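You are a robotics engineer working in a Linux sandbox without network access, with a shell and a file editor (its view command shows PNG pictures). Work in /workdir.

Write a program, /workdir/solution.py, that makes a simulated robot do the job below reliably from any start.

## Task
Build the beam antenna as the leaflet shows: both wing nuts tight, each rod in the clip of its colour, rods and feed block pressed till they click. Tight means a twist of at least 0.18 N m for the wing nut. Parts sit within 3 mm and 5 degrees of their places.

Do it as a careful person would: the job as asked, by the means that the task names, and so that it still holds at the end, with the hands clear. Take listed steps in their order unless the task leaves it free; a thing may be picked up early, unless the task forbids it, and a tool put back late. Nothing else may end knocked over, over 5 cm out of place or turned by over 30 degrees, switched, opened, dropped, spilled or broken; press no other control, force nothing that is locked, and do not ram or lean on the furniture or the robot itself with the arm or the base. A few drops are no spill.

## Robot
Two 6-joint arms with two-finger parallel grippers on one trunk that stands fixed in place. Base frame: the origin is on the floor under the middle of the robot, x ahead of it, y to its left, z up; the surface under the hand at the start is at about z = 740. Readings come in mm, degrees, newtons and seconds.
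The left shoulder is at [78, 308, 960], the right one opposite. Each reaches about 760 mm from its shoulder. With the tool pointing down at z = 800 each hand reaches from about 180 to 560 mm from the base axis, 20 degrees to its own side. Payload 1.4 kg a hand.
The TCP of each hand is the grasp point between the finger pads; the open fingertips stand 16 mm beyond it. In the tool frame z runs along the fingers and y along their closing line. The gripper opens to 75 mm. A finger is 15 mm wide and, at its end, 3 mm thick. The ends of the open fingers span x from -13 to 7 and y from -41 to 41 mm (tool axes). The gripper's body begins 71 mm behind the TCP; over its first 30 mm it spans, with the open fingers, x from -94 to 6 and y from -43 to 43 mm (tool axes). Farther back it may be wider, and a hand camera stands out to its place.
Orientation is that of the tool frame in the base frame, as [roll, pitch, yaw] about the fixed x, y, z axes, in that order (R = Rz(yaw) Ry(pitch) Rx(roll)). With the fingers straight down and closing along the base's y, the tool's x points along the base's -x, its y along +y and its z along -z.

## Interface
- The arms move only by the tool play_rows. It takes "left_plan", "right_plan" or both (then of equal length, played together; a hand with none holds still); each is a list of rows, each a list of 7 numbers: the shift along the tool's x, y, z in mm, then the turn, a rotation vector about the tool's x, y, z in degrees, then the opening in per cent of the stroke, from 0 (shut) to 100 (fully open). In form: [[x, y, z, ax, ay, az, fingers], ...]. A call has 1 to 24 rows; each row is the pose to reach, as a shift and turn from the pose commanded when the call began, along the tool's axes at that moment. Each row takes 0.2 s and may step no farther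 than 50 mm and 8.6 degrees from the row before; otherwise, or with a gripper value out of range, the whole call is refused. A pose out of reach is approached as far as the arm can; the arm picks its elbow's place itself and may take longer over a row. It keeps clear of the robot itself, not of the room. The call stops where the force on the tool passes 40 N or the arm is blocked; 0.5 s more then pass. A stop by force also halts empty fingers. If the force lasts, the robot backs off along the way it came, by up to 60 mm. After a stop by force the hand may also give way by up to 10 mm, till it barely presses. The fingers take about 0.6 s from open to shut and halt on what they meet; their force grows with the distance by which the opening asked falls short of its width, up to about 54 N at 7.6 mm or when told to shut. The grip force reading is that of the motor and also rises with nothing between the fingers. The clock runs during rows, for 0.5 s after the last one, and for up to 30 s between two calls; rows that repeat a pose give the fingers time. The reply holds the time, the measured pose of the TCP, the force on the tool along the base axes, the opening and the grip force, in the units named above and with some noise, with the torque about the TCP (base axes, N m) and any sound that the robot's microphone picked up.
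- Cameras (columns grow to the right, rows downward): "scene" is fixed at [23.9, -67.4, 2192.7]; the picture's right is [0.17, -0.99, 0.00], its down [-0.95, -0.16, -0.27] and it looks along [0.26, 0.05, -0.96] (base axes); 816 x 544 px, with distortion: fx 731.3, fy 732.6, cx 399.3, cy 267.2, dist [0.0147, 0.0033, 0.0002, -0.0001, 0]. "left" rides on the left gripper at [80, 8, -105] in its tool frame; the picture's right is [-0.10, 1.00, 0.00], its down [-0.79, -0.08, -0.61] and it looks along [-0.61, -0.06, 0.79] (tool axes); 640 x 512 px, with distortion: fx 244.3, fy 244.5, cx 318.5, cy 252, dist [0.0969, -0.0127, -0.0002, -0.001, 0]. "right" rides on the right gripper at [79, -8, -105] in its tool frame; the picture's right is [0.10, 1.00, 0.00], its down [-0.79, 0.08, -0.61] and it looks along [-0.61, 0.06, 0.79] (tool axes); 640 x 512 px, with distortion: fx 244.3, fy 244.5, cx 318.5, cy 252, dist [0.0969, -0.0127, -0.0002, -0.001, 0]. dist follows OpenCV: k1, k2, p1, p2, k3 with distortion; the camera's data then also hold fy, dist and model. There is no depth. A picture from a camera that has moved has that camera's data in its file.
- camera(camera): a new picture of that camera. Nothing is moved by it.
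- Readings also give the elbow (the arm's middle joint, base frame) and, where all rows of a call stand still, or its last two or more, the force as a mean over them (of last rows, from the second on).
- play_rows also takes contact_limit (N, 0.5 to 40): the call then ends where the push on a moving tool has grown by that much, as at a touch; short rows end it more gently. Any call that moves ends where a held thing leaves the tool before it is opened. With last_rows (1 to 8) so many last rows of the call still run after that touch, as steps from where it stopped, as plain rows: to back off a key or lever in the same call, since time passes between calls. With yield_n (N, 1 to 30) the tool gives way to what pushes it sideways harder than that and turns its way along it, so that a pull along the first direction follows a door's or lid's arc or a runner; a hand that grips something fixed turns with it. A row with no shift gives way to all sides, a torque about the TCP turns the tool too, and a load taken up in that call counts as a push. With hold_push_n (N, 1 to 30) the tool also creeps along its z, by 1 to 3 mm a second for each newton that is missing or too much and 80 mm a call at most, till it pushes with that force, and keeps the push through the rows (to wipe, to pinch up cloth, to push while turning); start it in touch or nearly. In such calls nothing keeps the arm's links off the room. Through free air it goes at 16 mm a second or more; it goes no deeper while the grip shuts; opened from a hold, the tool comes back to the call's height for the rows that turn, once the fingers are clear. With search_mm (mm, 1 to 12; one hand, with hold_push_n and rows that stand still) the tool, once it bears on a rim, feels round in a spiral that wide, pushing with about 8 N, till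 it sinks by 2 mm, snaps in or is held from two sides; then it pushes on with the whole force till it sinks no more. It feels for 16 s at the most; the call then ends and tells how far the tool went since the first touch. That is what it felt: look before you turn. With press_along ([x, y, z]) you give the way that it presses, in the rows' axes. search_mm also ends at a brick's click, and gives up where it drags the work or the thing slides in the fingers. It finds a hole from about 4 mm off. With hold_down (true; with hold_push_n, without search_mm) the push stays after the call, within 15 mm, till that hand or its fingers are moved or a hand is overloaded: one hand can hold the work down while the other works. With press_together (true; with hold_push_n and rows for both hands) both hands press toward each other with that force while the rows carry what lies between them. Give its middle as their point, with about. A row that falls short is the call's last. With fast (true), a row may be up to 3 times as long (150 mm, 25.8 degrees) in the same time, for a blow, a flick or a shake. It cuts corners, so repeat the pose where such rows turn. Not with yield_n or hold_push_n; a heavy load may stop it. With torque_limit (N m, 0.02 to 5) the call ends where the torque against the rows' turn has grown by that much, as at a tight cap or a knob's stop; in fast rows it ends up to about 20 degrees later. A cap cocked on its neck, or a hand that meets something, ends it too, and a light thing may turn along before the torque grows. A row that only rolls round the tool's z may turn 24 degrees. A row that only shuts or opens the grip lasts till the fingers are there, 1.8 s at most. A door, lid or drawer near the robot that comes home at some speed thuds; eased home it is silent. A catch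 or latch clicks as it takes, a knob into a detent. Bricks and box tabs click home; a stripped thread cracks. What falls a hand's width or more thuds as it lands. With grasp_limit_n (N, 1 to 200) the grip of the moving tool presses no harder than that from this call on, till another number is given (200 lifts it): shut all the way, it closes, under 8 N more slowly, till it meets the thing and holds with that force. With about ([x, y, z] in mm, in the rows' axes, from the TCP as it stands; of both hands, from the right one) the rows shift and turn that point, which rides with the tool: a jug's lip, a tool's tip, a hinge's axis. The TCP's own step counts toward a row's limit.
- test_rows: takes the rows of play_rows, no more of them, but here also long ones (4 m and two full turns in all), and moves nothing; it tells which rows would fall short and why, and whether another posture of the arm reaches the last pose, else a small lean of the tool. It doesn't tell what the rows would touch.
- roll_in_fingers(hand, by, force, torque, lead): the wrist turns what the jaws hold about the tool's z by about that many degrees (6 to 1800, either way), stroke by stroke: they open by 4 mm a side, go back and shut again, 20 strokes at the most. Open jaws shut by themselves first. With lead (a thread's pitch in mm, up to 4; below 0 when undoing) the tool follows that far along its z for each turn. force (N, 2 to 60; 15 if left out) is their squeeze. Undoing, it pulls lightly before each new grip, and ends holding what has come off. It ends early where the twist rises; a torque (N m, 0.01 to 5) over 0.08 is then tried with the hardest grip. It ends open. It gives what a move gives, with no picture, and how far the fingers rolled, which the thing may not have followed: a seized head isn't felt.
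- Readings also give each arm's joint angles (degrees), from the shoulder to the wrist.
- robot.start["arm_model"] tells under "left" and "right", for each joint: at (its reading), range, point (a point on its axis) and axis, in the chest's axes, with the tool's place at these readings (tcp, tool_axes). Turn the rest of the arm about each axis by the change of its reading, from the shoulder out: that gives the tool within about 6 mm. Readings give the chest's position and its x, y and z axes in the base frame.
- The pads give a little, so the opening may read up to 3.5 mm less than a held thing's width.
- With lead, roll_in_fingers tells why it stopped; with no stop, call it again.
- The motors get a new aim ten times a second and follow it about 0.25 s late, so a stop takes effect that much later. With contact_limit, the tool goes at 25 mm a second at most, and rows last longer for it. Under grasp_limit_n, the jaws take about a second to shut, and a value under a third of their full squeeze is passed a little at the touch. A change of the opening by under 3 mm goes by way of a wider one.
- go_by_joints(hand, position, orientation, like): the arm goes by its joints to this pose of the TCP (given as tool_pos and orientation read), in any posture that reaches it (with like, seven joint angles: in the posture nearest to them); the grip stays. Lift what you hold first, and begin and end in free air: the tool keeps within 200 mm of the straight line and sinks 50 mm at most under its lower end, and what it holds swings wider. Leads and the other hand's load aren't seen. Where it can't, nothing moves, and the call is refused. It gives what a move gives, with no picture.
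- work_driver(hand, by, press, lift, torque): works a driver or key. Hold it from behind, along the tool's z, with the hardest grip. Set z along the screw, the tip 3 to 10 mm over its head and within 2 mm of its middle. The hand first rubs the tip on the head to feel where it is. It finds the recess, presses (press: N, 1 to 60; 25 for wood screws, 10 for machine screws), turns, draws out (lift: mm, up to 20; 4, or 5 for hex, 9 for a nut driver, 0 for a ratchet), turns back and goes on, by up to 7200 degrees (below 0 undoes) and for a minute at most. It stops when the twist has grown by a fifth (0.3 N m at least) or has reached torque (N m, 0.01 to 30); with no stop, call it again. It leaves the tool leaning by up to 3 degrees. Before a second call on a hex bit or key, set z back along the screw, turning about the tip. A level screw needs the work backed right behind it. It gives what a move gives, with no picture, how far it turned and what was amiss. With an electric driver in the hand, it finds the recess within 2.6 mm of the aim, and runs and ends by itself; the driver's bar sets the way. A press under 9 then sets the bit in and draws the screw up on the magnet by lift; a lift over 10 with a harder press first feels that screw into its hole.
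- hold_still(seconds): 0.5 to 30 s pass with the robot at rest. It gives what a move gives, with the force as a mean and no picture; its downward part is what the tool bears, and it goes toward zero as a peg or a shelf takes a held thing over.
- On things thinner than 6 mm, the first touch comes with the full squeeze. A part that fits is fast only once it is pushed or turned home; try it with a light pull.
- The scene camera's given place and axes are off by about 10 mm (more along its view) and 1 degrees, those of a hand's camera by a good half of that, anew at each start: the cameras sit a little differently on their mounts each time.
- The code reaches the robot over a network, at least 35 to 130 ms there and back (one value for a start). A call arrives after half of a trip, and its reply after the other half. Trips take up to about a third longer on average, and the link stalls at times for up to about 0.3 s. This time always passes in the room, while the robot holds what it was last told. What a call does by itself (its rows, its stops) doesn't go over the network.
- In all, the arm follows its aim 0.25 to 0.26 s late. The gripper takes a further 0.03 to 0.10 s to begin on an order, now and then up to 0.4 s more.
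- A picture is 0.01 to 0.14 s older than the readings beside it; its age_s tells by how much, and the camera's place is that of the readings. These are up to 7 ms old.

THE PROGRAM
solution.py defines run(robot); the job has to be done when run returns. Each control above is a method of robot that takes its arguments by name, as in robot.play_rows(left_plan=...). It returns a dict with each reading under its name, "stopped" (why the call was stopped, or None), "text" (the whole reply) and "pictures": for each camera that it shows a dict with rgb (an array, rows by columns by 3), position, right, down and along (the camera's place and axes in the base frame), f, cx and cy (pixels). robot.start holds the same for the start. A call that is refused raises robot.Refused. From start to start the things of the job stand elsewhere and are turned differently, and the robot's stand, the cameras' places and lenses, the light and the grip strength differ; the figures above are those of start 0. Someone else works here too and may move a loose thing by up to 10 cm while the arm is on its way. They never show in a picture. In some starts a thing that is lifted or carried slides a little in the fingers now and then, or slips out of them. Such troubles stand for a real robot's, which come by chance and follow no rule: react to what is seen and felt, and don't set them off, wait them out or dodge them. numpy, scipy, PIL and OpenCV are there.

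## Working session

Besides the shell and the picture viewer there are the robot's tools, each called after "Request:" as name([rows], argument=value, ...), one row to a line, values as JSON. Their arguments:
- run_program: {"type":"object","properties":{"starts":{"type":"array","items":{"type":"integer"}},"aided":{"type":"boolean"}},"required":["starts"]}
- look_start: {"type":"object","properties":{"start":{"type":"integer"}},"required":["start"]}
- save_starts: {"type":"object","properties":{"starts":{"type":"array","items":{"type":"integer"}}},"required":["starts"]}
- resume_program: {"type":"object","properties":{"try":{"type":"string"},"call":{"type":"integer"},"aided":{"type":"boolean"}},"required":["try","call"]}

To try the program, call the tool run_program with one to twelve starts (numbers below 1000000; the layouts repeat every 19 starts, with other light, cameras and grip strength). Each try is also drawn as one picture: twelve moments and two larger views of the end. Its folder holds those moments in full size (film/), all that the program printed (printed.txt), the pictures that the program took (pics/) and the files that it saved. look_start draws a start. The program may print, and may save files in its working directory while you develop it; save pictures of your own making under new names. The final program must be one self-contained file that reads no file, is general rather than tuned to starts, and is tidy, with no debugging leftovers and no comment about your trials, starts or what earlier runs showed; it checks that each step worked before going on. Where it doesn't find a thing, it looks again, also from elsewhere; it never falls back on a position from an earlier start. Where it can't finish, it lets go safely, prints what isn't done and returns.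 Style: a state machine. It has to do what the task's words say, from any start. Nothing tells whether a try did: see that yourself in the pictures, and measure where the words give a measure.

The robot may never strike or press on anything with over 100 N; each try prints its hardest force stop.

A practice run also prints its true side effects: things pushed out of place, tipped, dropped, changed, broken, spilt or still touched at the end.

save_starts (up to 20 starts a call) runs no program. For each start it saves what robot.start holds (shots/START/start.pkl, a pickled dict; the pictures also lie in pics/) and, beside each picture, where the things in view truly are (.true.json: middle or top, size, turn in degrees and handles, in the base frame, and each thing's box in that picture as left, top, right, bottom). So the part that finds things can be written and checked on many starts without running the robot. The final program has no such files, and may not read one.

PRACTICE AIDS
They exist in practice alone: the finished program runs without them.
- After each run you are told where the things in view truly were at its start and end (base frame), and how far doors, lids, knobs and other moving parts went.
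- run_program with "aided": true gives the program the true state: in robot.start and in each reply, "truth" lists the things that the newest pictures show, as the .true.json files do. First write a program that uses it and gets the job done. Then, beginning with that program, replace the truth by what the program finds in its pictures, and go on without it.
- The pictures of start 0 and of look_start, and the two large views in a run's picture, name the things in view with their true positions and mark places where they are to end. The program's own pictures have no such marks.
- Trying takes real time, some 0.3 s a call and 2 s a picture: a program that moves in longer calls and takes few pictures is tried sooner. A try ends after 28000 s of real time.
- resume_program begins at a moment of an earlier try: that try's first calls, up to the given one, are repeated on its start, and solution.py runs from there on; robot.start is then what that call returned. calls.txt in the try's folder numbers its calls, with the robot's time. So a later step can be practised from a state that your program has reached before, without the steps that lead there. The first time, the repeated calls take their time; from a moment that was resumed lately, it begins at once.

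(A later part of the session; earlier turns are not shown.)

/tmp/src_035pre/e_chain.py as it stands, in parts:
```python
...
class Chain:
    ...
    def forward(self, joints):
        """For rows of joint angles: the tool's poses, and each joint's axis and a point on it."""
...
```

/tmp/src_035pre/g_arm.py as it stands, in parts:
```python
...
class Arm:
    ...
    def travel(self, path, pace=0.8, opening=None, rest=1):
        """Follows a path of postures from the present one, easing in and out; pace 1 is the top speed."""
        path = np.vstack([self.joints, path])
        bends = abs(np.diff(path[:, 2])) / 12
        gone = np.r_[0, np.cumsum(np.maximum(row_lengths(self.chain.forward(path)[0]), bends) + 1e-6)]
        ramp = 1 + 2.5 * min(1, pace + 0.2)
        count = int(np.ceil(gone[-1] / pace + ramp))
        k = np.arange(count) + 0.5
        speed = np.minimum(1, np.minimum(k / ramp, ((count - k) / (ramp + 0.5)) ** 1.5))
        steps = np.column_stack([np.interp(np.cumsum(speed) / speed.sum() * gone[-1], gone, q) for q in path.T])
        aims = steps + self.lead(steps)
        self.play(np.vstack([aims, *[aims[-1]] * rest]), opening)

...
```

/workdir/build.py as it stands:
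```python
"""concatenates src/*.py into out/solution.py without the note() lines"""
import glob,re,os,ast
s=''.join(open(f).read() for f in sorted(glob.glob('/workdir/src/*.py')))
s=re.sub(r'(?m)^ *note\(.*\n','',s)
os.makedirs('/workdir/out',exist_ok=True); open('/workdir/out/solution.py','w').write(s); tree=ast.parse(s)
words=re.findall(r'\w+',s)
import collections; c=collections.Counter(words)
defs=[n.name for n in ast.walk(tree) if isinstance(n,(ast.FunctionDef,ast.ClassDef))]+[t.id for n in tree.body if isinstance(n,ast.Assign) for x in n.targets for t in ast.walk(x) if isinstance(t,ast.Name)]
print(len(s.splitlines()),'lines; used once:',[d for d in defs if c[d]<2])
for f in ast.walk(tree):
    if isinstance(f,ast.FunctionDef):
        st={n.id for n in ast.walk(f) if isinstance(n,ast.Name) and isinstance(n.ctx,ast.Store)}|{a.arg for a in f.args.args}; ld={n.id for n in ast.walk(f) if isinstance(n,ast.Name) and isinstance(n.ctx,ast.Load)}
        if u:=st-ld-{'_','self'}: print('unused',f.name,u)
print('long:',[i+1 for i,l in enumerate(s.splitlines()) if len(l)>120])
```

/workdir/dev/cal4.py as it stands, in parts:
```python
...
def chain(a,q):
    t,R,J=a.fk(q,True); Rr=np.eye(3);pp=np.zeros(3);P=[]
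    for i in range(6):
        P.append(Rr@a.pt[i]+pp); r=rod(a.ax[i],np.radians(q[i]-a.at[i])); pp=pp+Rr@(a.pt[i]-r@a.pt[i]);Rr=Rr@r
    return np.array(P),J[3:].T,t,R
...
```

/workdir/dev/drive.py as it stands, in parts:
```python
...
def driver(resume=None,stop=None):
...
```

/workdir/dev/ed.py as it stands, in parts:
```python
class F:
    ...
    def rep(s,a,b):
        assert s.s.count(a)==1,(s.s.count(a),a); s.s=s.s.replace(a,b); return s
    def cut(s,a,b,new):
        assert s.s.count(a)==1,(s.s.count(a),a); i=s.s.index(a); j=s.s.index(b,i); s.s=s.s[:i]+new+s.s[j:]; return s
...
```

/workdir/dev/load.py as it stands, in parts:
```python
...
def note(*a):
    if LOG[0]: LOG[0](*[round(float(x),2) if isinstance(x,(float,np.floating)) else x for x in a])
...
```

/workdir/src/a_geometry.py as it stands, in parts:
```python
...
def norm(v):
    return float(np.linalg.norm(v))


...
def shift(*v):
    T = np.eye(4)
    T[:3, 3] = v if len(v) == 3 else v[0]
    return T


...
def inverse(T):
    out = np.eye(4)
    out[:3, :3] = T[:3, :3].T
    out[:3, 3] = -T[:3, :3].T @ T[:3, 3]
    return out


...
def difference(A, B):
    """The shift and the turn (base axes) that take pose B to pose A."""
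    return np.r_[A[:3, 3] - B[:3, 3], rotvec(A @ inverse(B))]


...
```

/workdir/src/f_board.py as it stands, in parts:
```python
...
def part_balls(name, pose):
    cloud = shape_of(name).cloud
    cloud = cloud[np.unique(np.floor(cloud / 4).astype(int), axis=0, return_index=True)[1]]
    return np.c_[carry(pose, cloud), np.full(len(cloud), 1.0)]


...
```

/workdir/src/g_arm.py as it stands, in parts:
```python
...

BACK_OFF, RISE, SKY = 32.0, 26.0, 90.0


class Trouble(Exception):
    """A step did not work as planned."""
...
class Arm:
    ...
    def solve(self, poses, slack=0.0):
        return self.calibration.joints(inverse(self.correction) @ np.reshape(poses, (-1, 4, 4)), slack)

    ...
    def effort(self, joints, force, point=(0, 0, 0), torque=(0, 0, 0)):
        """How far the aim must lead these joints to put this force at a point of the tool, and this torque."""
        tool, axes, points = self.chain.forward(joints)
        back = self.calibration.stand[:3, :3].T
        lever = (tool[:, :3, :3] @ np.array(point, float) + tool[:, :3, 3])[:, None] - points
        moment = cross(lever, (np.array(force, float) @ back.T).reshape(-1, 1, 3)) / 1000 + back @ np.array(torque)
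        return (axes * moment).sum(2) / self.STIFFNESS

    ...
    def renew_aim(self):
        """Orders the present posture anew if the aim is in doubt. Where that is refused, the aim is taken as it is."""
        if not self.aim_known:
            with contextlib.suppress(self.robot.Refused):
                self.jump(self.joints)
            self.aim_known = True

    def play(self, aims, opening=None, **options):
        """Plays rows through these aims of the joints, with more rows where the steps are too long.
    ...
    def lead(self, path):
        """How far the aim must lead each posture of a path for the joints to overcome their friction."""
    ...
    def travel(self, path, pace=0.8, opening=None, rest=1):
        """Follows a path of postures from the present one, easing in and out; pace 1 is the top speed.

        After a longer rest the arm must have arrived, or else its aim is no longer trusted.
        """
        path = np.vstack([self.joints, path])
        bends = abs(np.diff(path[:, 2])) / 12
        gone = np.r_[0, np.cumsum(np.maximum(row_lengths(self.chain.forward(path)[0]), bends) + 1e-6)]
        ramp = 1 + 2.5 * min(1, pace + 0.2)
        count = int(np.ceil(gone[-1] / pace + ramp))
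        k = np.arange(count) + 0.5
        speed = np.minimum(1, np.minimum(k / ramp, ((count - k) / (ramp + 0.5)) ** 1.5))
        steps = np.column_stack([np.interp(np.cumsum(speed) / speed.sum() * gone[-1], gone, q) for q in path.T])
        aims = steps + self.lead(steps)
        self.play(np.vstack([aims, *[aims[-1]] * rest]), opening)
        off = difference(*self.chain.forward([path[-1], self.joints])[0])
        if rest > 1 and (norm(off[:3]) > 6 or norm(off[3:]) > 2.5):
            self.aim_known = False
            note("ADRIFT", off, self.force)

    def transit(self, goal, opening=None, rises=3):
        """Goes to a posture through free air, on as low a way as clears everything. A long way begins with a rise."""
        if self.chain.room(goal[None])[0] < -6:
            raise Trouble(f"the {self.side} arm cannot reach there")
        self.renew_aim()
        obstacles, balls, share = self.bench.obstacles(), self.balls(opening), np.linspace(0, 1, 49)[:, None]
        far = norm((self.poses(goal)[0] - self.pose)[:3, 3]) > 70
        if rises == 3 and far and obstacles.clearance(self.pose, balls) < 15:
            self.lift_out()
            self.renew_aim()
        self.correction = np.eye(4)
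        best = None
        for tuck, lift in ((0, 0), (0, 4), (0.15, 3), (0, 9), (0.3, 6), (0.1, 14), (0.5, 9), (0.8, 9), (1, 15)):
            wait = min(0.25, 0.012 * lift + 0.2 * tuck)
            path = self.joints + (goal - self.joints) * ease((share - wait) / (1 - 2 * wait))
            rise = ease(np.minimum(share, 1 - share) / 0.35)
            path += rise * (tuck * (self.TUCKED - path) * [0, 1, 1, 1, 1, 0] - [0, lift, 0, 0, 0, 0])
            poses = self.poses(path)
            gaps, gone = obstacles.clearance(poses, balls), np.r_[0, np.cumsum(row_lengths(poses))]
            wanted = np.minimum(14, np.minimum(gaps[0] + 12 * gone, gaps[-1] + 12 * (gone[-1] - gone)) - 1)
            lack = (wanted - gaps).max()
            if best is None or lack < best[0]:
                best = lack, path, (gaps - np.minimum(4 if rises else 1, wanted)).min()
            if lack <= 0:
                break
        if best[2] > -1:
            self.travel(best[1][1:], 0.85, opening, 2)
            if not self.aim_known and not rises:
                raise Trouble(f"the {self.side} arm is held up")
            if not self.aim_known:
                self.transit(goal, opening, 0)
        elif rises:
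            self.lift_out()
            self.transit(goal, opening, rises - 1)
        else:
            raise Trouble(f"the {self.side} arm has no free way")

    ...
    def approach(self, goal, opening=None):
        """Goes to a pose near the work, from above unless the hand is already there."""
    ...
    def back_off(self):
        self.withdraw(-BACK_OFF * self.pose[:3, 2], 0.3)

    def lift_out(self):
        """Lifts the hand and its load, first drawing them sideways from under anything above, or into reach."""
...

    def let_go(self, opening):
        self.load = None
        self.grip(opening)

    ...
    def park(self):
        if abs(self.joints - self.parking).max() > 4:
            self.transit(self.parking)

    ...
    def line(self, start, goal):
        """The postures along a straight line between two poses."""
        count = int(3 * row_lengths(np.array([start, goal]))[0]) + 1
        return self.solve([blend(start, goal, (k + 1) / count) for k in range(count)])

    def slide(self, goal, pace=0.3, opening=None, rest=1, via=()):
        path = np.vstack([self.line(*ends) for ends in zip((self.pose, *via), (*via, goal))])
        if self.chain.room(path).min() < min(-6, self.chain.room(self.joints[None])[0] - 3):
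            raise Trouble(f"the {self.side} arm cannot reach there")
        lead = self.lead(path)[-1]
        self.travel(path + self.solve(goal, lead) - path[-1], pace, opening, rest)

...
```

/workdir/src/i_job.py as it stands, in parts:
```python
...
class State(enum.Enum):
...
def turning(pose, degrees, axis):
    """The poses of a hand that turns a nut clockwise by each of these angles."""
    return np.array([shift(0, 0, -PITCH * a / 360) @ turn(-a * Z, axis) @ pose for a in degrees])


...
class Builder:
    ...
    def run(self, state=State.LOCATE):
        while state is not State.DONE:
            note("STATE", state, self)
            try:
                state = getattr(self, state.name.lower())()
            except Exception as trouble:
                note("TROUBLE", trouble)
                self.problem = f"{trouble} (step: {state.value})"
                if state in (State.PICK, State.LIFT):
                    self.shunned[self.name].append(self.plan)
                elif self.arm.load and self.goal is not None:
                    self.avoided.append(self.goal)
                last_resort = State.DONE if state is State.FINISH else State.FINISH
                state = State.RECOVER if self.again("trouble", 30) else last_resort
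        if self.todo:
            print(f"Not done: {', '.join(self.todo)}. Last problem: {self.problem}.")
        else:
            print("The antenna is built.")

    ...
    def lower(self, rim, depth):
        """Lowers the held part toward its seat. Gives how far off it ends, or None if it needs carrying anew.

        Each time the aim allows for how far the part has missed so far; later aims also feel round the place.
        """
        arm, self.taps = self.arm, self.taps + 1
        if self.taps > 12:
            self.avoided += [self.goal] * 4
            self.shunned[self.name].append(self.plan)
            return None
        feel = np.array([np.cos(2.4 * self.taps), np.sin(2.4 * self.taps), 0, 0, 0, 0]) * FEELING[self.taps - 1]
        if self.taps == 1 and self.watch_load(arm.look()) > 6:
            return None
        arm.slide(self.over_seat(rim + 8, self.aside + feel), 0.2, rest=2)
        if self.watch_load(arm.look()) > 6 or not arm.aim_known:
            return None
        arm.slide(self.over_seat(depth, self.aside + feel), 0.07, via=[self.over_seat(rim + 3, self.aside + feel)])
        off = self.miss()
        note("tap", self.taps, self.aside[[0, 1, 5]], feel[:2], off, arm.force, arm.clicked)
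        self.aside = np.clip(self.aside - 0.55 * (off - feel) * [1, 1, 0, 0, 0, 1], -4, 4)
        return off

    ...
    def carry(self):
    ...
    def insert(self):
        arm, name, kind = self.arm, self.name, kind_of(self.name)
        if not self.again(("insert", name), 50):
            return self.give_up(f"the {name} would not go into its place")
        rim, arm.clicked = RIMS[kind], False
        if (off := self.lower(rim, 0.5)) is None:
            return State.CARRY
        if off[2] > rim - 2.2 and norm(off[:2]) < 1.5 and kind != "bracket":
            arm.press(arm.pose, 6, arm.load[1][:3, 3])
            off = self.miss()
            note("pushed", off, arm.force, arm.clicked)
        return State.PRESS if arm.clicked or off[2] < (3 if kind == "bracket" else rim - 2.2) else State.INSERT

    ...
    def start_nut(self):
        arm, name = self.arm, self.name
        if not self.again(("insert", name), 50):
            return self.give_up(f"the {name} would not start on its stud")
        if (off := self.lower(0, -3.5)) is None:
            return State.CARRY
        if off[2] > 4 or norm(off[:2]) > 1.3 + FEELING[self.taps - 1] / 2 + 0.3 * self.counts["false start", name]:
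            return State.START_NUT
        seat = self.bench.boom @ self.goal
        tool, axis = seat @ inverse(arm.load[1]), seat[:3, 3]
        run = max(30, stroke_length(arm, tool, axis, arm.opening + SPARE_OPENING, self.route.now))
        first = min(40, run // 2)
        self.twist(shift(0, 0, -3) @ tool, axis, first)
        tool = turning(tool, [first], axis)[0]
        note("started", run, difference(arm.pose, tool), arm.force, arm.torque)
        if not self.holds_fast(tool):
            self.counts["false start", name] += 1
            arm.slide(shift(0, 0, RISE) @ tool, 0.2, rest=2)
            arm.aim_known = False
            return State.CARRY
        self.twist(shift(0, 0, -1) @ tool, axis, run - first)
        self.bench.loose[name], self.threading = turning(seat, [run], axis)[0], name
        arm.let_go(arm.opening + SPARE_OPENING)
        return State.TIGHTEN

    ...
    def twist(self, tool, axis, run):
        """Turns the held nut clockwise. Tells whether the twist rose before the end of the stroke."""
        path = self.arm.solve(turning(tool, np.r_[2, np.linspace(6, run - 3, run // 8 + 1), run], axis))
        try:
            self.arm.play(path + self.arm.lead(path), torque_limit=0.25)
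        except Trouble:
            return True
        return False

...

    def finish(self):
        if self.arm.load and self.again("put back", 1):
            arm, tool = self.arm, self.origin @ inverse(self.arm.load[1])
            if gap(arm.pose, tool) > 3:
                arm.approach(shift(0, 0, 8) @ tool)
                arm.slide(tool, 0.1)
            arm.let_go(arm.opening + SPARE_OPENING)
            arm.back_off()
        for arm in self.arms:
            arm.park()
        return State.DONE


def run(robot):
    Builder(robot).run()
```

```bash
cd /workdir/dev; python - <<'E'
import glob,re,numpy as np,collections
G=collections.defaultdict(list)
for f in sorted(glob.glob('/workdir/runs/035*/log.txt')):
    st=name=None; held=False
    for l in open(f):
        if '==' in l:
            w=l.split('==')[1].split(); st=w[0]; name=w[1] if w[1]!='cpu' else name
            if st=='LIFT': held=True
            if st in('CHOOSE','SEEK','TIGHTEN'): held=False
        if ' put ' in l: held=False
        if 'ADRIFT' in l:
            m=re.findall(r'\[([-\d\. e]+)\]',l); off=np.array(m[1].split(),float); F=np.array(m[2].split(),float)
            if held and name=='bracket': G['b'].append(np.r_[off,F])
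            else: print(f.split('/')[3],l.split(']')[0],st,name,held,off,F)
B=np.array(G['b']); print(len(B)); print(np.percentile(np.linalg.norm(B[:,:3],axis=1),[0,50,90,99,100]),np.percentile(np.linalg.norm(B[:,3:6],axis=1),[0,50,90,99,100]),np.percentile(B[:,8],[5,50,95]))
E
echo; for r in 026 029 030; do for d in ../runs/${r}_*; do awk '/== INSERT bracket/{n++} END{printf n" "}' $d/log.txt; done; done; echo; grep -h -A4 "== INSERT bracket" ../runs/030*/log.txt | grep " tap " | cut -c1-150
```

```text
035_start81 [532 980.2 PICK yellow False [ -2.91  -0.25 -11.83  -0.2    1.07  -0.18] [0.5 0.4 0.8]
035_start86 [9 24.0 SURVEY None False [ 0.63  0.03  6.29 -0.53 -0.53  0.24] [ 1.4 -1.2  0. ]
035_start88 [641 967.6 PICK bracket False [ 3.17  2.88  5.76  0.62 -0.86 -0.01] [ 0.  -1.5  0.9]
035_start89 [23 44.7 SURVEY None False [ 3.26  1.57  7.26  0.87 -0.9  -0.14] [-3.  -1.9 -0.7]
035_start89 [411 607.3 TIGHTEN nut False [ 4.05 -0.29 12.44  0.06 -1.47  0.  ] [-0.2  0.1 -1.3]
035_start89 [426 637.7 TIGHTEN nut False [ 2.64  0.04 10.75  0.12 -1.25 -0.04] [0.8 0.8 0.1]
035_start89 [434 653.2 TIGHTEN nut False [ 1.46  0.05  7.12 -0.01 -0.82  0.16] [ 0.2 -0.2  0. ]
035_start89 [444 670.8 TIGHTEN nut False [-0.52 -0.22  7.99  0.06 -0.63 -0.02] [3.  0.4 0.8]
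035_start89 [452 686.6 TIGHTEN nut False [ 3.32  0.07 11.43 -0.06 -1.39  0.15] [-1.3 -0.6 -0.6]
035_start89 [460 701.7 TIGHTEN nut False [ 2.83  0.25 10.45  0.03 -1.17 -0.02] [ 1.   0.9 -0.4]
035_start89 [468 717.4 TIGHTEN nut False [ 3.43 -0.23 11.32 -0.05 -1.23 -0.02] [-0.2  0.2 -0.3]
035_start89 [476 732.5 TIGHTEN nut False [-0.77  0.17  8.84  0.07 -0.56  0.05] [2.2 1.2 0.1]
035_start89 [484 748.3 TIGHTEN nut False [ 0.58 -0.03  7.51 -0.13 -0.52  0.25] [ 1.2  0.6 -0.2]
035_start89 [492 763.3 TIGHTEN nut False [ 1.82  0.07  8.73  0.05 -1.08  0.15] [0.  0.4 0.1]
035_start89 [507 793.2 TIGHTEN nut False [ 2.900e+00 -1.000e-02  1.162e+01  1.000e-01 -1.360e+00  5.000e-02] [-1.   0.1 -1.2]
035_start89 [515 808.7 TIGHTEN nut False [ 0.02 -0.11  9.24 -0.16 -0.66 -0.02] [3.3 0.9 0.2]
035_start89 [523 823.4 TIGHTEN nut False [ 1.56  0.22  9.43 -0.06 -0.96  0.1 ] [ 0.  -0.3 -1.1]
035_start89 [531 839.2 TIGHTEN nut False [ 3.24 -0.2  11.87  0.09 -1.3   0.02] [-0.4 -0.3 -0.6]
035_start89 [539 853.9 TIGHTEN nut False [ 3.01 -0.19  8.01 -0.07 -0.81  0.15] [-0.7  0.8 -0.9]
035_start89 [554 884.1 TIGHTEN nut False [ 3.85 -0.73 11.82 -0.29 -1.16  0.16] [ 0.4 -0.5  0. ]
035_start89 [562 899.8 TIGHTEN nut False [ 3.09  0.18  8.51  0.01 -1.16  0.01] [-1.3 -0.4 -1. ]
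035_start89 [570 914.7 TIGHTEN nut False [-1.11  0.11  8.8   0.05 -0.45  0.01] [ 3.2  0.3 -1. ]
035_start89 [578 930.4 TIGHTEN nut False [ 3.8  -0.55 10.61 -0.15 -1.56  0.13] [-0.5 -0.1  0.1]
035_start89 [589 950.3 TIGHTEN nut False [ 1.72 -0.68  6.24 -0.07 -0.26 -0.32] [2.8 0.5 0.2]
035_start89 [592 953.9 PICK nut False [ 3.220e+00  1.200e-01  1.154e+01 -5.000e-02 -1.230e+00  1.000e-02] [-0.9  0.3 -0.9]
035_start89 [616 986.9 START_NUT nut True [ 3.81 -0.91  5.02 -0.15 -0.8  -0.17] [-0.6 -0.1 -1.4]
035_start89 [630 1000.9 START_NUT nut True [ 2.25 -0.77  7.71 -0.09 -1.03 -0.26] [ 0.4 -0.5 -1.3]
035_start89 [640 1010.8 START_NUT nut True [ 1.82 -0.38  7.52  0.08 -0.65 -0.07] [ 0.5 -0.6 -1.2]
035_start89 [662 1033.3 START_NUT nut True [ 3.12 -0.43  7.77 -0.04 -0.86 -0.27] [-1.9  0.2 -0.2]
035_start89 [672 1043.2 START_NUT nut True [ 4.94  0.1   7.83  0.12 -1.25 -0.18] [-2.9 -0.2 -1.1]
035_start89 [703 1078.7 START_NUT nut True [ 2.68 -1.76  7.17 -0.02 -0.62 -0.28] [-1.  -0.4 -1.3]
035_start89 [713 1089.1 START_NUT nut True [ 4.43 -1.5   7.69 -0.03 -1.17 -0.55] [-2.5  0.4 -1.6]
035_start89 [730 1112.7 TIGHTEN nut False [-1.27  0.22  8.85 -0.02 -0.54  0.18] [2.8 0.1 0.6]
035_start89 [740 1130.6 TIGHTEN nut False [ 3.23 -0.32 10.8  -0.08 -1.1   0.07] [ 0.2  0.  -0.4]
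035_start89 [748 1145.7 TIGHTEN nut False [ 3.64 -0.89 13.04 -0.35 -1.46  0.04] [-1.  -0.6  0. ]
035_start89 [756 1161.4 TIGHTEN nut False [ 3.31 -0.37 11.41 -0.15 -1.34  0.12] [-0.2 -0.2 -0.7]
035_start89 [764 1176.7 TIGHTEN nut False [ 2.67 -0.56 12.07 -0.37 -1.15  0.04] [ 0.1 -0.3 -0.5]
035_start89 [772 1192.5 TIGHTEN nut False [ 2.45 -0.27 12.63 -0.05 -1.11  0.05] [ 1.  -0.3  0.3]
035_start89 [780 1207.5 TIGHTEN nut False [ 2.51  0.17 11.5  -0.14 -1.23  0.05] [-1.6  0.4 -0.8]
035_start89 [788 1223.2 TIGHTEN nut False [ 1.9  -0.17 10.1  -0.13 -1.29  0.02] [ 1.5  0.8 -0.3]
035_start89 [796 1238.1 TIGHTEN nut False [ 3.7  -1.72 11.8  -0.31 -1.33  0.21] [-0.9  0.8 -0.6]
035_start89 [804 1253.6 TIGHTEN nut False [ 2.44 -0.06 10.33 -0.13 -1.09 -0.04] [-0.5  0.1 -1.2]
035_start89 [813 1269.9 TIGHTEN nut False [ 3.62 -0.06 15.02 -0.21 -1.37  0.26] [-0.7 -0.5 -0.6]
035_start89 [821 1285.5 TIGHTEN nut False [ 3.62 -1.04 11.   -0.41 -1.38  0.16] [-0.9  0.6  0. ]
035_start89 [829 1300.7 TIGHTEN nut False [ 1.95 -0.17 11.01 -0.11 -1.    0.14] [ 1.   1.2 -0.1]
035_start89 [837 1316.3 TIGHTEN nut False [ 1.67 -0.85  7.6  -0.33 -0.72  0.02] [ 0.3 -0.4 -0.8]
035_start89 [845 1331.2 TIGHTEN nut False [-0.19 -0.05  6.91 -0.11 -0.81  0.05] [ 1.1 -0.3 -0.8]
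035_start89 [853 1346.9 TIGHTEN nut False [ 2.38 -0.34  9.9  -0.11 -0.99  0.02] [1.3 0.8 0.1]
035_start89 [863 1364.4 TIGHTEN nut False [-0.13  0.5   6.81  0.07 -0.61  0.24] [ 0.3 -1.4  0.2]
035_start89 [871 1380.1 TIGHTEN nut False [ 3.7  -0.23 12.65 -0.18 -1.3   0.16] [-0.6  0.7 -0.7]
035_start89 [879 1395.2 TIGHTEN nut False [ 2.05  0.35  9.1  -0.19 -1.06  0.04] [0.2 0.4 0.3]
035_start89 [888 1412.2 TIGHTEN nut False [ 1.21  0.25 11.02  0.03 -1.08  0.2 ] [ 2.8 -0.8 -0.3]
035_start89 [904 1443.0 TIGHTEN nut False [-0.35 -0.07  9.45 -0.07 -0.82  0.05] [ 2.7 -0.4 -0.6]
035_start89 [912 1458.0 TIGHTEN nut False [ 1.22 -0.93  6.7  -0.2  -0.73 -0.06] [-0.9  0.1  0.3]
035_start89 [1056 1658.9 INSERT feed True [ 2.25 -2.11  5.21 -0.4  -0.95  0.18] [ 0.7 -0.6 -0.2]
035_start91 [497 855.8 TIGHTEN nut False [-4.57  2.2  -5.27  0.5   1.14  0.17] [0.4 0.4 0.3]
035_start91 [726 1261.6 INSERT red True [ 3.6   2.92  6.86  0.54 -0.87  0.15] [-2.6 -1.2 -0.9]
035_start91 [759 1308.5 INSERT orange True [ 1.79 -1.69  7.15 -0.6  -0.56 -0.07] [-0.3  2.3  0.4]
035_start93 [51 154.9 SEEK None False [ 1.16 -0.12  6.4  -0.1  -0.6  -0.1 ] [0.9 0.8 0.7]
035_start93 [600 957.7 TIGHTEN nut False [-3.230e+00 -3.320e+00 -1.609e+01 -1.190e+00  1.440e+00 -1.000e-02] [-0.6  0.1  0.6]
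035_start93 [608 973.0 TIGHTEN nut False [-2.45 -1.81 -8.13 -0.63  0.8   0.  ] [ 0.7 -0.1 -0.2]
035_start93 [617 989.2 TIGHTEN nut False [-1.38 -1.46 -8.77 -0.65  0.57  0.14] [-0.4 -2.2 -0.2]
035_start93 [639 1034.0 TIGHTEN nut False [-2.03 -2.09 -7.8  -0.68  0.96 -0.13] [-1.2 -0.5  0.2]
035_start93 [665 1082.7 TIGHTEN nut False [ -2.41  -1.23 -11.1   -0.66   0.95   0.11] [-1.   0.  -0.1]
035_start93 [673 1098.6 TIGHTEN nut False [-2.25 -1.22 -7.09 -0.51  0.65  0.07] [-1.6 -1.3 -0.6]
035_start93 [681 1113.5 TIGHTEN nut False [-2.19 -2.33 -8.06 -0.6   0.81 -0.  ] [-0.2 -0.9 -1.2]
035_start93 [703 1158.1 TIGHTEN nut False [ -3.48  -2.45 -10.87  -0.92   1.11   0.02] [-1.3 -0.6  0.2]
035_start93 [719 1189.2 TIGHTEN nut False [-3.11 -0.73 -8.99 -0.64  0.67 -0.03] [-1.3 -1.5 -0.8]
035_start93 [727 1204.5 TIGHTEN nut False [ -2.03  -1.29 -10.35  -0.8    0.87  -0.18] [-1.2 -1.8 -2.1]
668
[ 6.0050229   8.80534676 12.15029267 14.27156614 15.79803469] [0.63316664 1.45347858 1.87447823 2.20649181 2.54186939] [-2.8 -1.8 -0.1]

1 1 1 2 1 1 1 1 1 1 2 1 1 1 2 1 1 1 2 1 1 1 1 2 2 1 1 2 1 1 
[87 183.7]    tap 2 [ 2.27 -0.79 -0.06] [ 0. -0.] [-0.38 -1.3   0.79  0.32  0.45 -0.28] [0.  0.6 3. ] False
[56 111.0]    tap 2 [-0.33  0.13  0.05] [ 0. -0.] [-0.64  0.14  0.59 -0.1   0.21  0.07] [ 0.1 -0.9  3.2] False
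[60 128.9]    tap 2 [ 1.38 -1.46 -0.12] [ 0. -0.] [-0.52  0.5   0.84  0.13  0.33 -0.05] [ 0.7 -0.6  2.6] False
```

```bash
cd /workdir/dev; python - <<'E'
from ed import F
with F('g_arm') as f:
    f.rep('''        """Follows a path of postures from the present one, easing in and out; pace 1 is the top speed.

        After a longer rest the arm must have arrived, or else its aim is no longer trusted.
        """
''','''        """Follows a path of postures from the present one, easing in and out; pace 1 is the top speed."""
''')
    f.cut('''        aims = steps + self.lead(steps)
''','''    def transit(''','''        aims = steps + self.lead(steps)
        if self.load and self.load[0] == "bracket":
            aims += self.effort(steps, BRACKET_WEIGHT * Z, self.load[1][:3, 3])
        self.play(np.vstack([aims, *[aims[-1]] * rest]), opening)
        note("arrived", rest, difference(*self.chain.forward([path[-1], self.joints])[0]), self.force)

''')
    f.rep('''            self.lift_out()
            self.renew_aim()
''','''            self.lift_out()
''')
    f.rep('''            if not self.aim_known and not rises:
                raise Trouble(f"the {self.side} arm is held up")
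            if not self.aim_known:
                self.transit(goal, opening, 0)
''','')
    f.rep('''        if not self.aim_known:
            raise Trouble(f"the {self.side} arm is held up")
''','')
    f.rep('''BACK_OFF, RISE, SKY = 32.0, 26.0, 90.0
''','''BACK_OFF, RISE, SKY = 32.0, 26.0, 90.0
BRACKET_WEIGHT = 1.4
''')
    f.rep('''    def let_go(self, opening):''','''    def touch_down(self):
        """Lowers the load till it meets whatever lies under it."""
        height = carry(self.pose, part_balls(*self.load)[:, :3])[:, 2].min() - TABLE
        path = self.line(self.pose, shift(0, 0, -height) @ self.pose)
        with contextlib.suppress(Trouble):
            self.play(path + self.lead(path), contact_limit=6)

    def let_go(self, opening):''')
with F('i_job') as f:
    f.rep(''' > 6 or not arm.aim_known:
''',''' > 6:
''')
    f.rep('''            self.shunned[self.name].append(self.plan)
            return None
''','''            self.shunned[self.name].append(self.plan)
            arm.aim_known = False
            return None
''')
    f.rep('''            arm.slide(shift(0, 0, RISE) @ tool, 0.2, rest=2)
            arm.aim_known = False
''','''            arm.slide(shift(0, 0, RISE) @ tool, 0.2, rest=2)
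''')
    f.rep('''        path = self.arm.solve(turning(tool, np.r_[2, np.linspace(6, run - 3, run // 8 + 1), run], axis))
''','''        path = self.arm.solve(turning(tool, np.r_[2, np.linspace(6, run - 3, run // 8 + 1), run], axis))
        self.arm.aim_known = False
''')
    f.rep('''        if (off := self.lower(rim, 0.5)) is None:''','''        if (off := self.lower(rim, -4 if kind == "bracket" else 0.5)) is None:''')
    f.cut('''    def finish(self):''','''

def run(robot):''','''    def finish(self):
        """Sets a held part down, if possible where it lay, and parks both arms."""
        arm = self.arm
        if arm.load:
            if gap(arm.pose, tool := self.origin @ inverse(arm.load[1])) > 3:
                with contextlib.suppress(Trouble):
                    arm.approach(shift(0, 0, 8) @ tool)
                arm.touch_down()
            arm.let_go(min(STROKE, arm.opening + SPARE_OPENING))
            arm.back_off()
        for arm in self.arms:
            arm.park()
        return State.DONE
''')
E
cd /workdir; python build.py; sed -n '/def travel/,/def hover/p' src/g_arm.py
cat > solution.py <<'E'
import sys; sys.path.insert(0,'/workdir/dev'); from drive import driver
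run=driver(stop=lambda b,st: 'bracket' in b.bench.mounted and st.name=='CHOOSE')
E
```

```text
2855 lines; used once: ['put_down', 'start_nut', 'tighten', 'inspect', 'recover']
long: []
    def travel(self, path, pace=0.8, opening=None, rest=1):
        """Follows a path of postures from the present one, easing in and out; pace 1 is the top speed."""
        path = np.vstack([self.joints, path])
        bends = abs(np.diff(path[:, 2])) / 12
        gone = np.r_[0, np.cumsum(np.maximum(row_lengths(self.chain.forward(path)[0]), bends) + 1e-6)]
        ramp = 1 + 2.5 * min(1, pace + 0.2)
        count = int(np.ceil(gone[-1] / pace + ramp))
        k = np.arange(count) + 0.5
        speed = np.minimum(1, np.minimum(k / ramp, ((count - k) / (ramp + 0.5)) ** 1.5))
        steps = np.column_stack([np.interp(np.cumsum(speed) / speed.sum() * gone[-1], gone, q) for q in path.T])
        aims = steps + self.lead(steps)
        if self.load and self.load[0] == "bracket":
            aims += self.effort(steps, BRACKET_WEIGHT * Z, self.load[1][:3, 3])
        self.play(np.vstack([aims, *[aims[-1]] * rest]), opening)
        note("arrived", rest, difference(*self.chain.forward([path[-1], self.joints])[0]), self.force)

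    def transit(self, goal, opening=None, rises=3):
        """Goes to a posture through free air, on as low a way as clears everything. A long way begins with a rise."""
        if self.chain.room(goal[None])[0] < -6:
            raise Trouble(f"the {self.side} arm cannot reach there")
        self.renew_aim()
        obstacles, balls, share = self.bench.obstacles(), self.balls(opening), np.linspace(0, 1, 49)[:, None]
        far = norm((self.poses(goal)[0] - self.pose)[:3, 3]) > 70
        if rises == 3 and far and obstacles.clearance(self.pose, balls) < 15:
            self.lift_out()
        self.correction = np.eye(4)
        best = None
        for tuck, lift in ((0, 0), (0, 4), (0.15, 3), (0, 9), (0.3, 6), (0.1, 14), (0.5, 9), (0.8, 9), (1, 15)):
            wait = min(0.25, 0.012 * lift + 0.2 * tuck)
            path = self.joints + (goal - self.joints) * ease((share - wait) / (1 - 2 * wait))
            rise = ease(np.minimum(share, 1 - share) / 0.35)
            path += rise * (tuck * (self.TUCKED - path) * [0, 1, 1, 1, 1, 0] - [0, lift, 0, 0, 0, 0])
            poses = self.poses(path)
            gaps, gone = obstacles.clearance(poses, balls), np.r_[0, np.cumsum(row_lengths(poses))]
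            wanted = np.minimum(14, np.minimum(gaps[0] + 12 * gone, gaps[-1] + 12 * (gone[-1] - gone)) - 1)
            lack = (wanted - gaps).max()
            if best is None or lack < best[0]:
                best = lack, path, (gaps - np.minimum(4 if rises else 1, wanted)).min()
            if lack <= 0:
                break
        if best[2] > -1:
            self.travel(best[1][1:], 0.85, opening, 2)
        elif rises:
            self.lift_out()
            self.transit(goal, opening, rises - 1)
        else:
            raise Trouble(f"the {self.side} arm has no free way")

    def hover(self, pose, height, opening=None):
```

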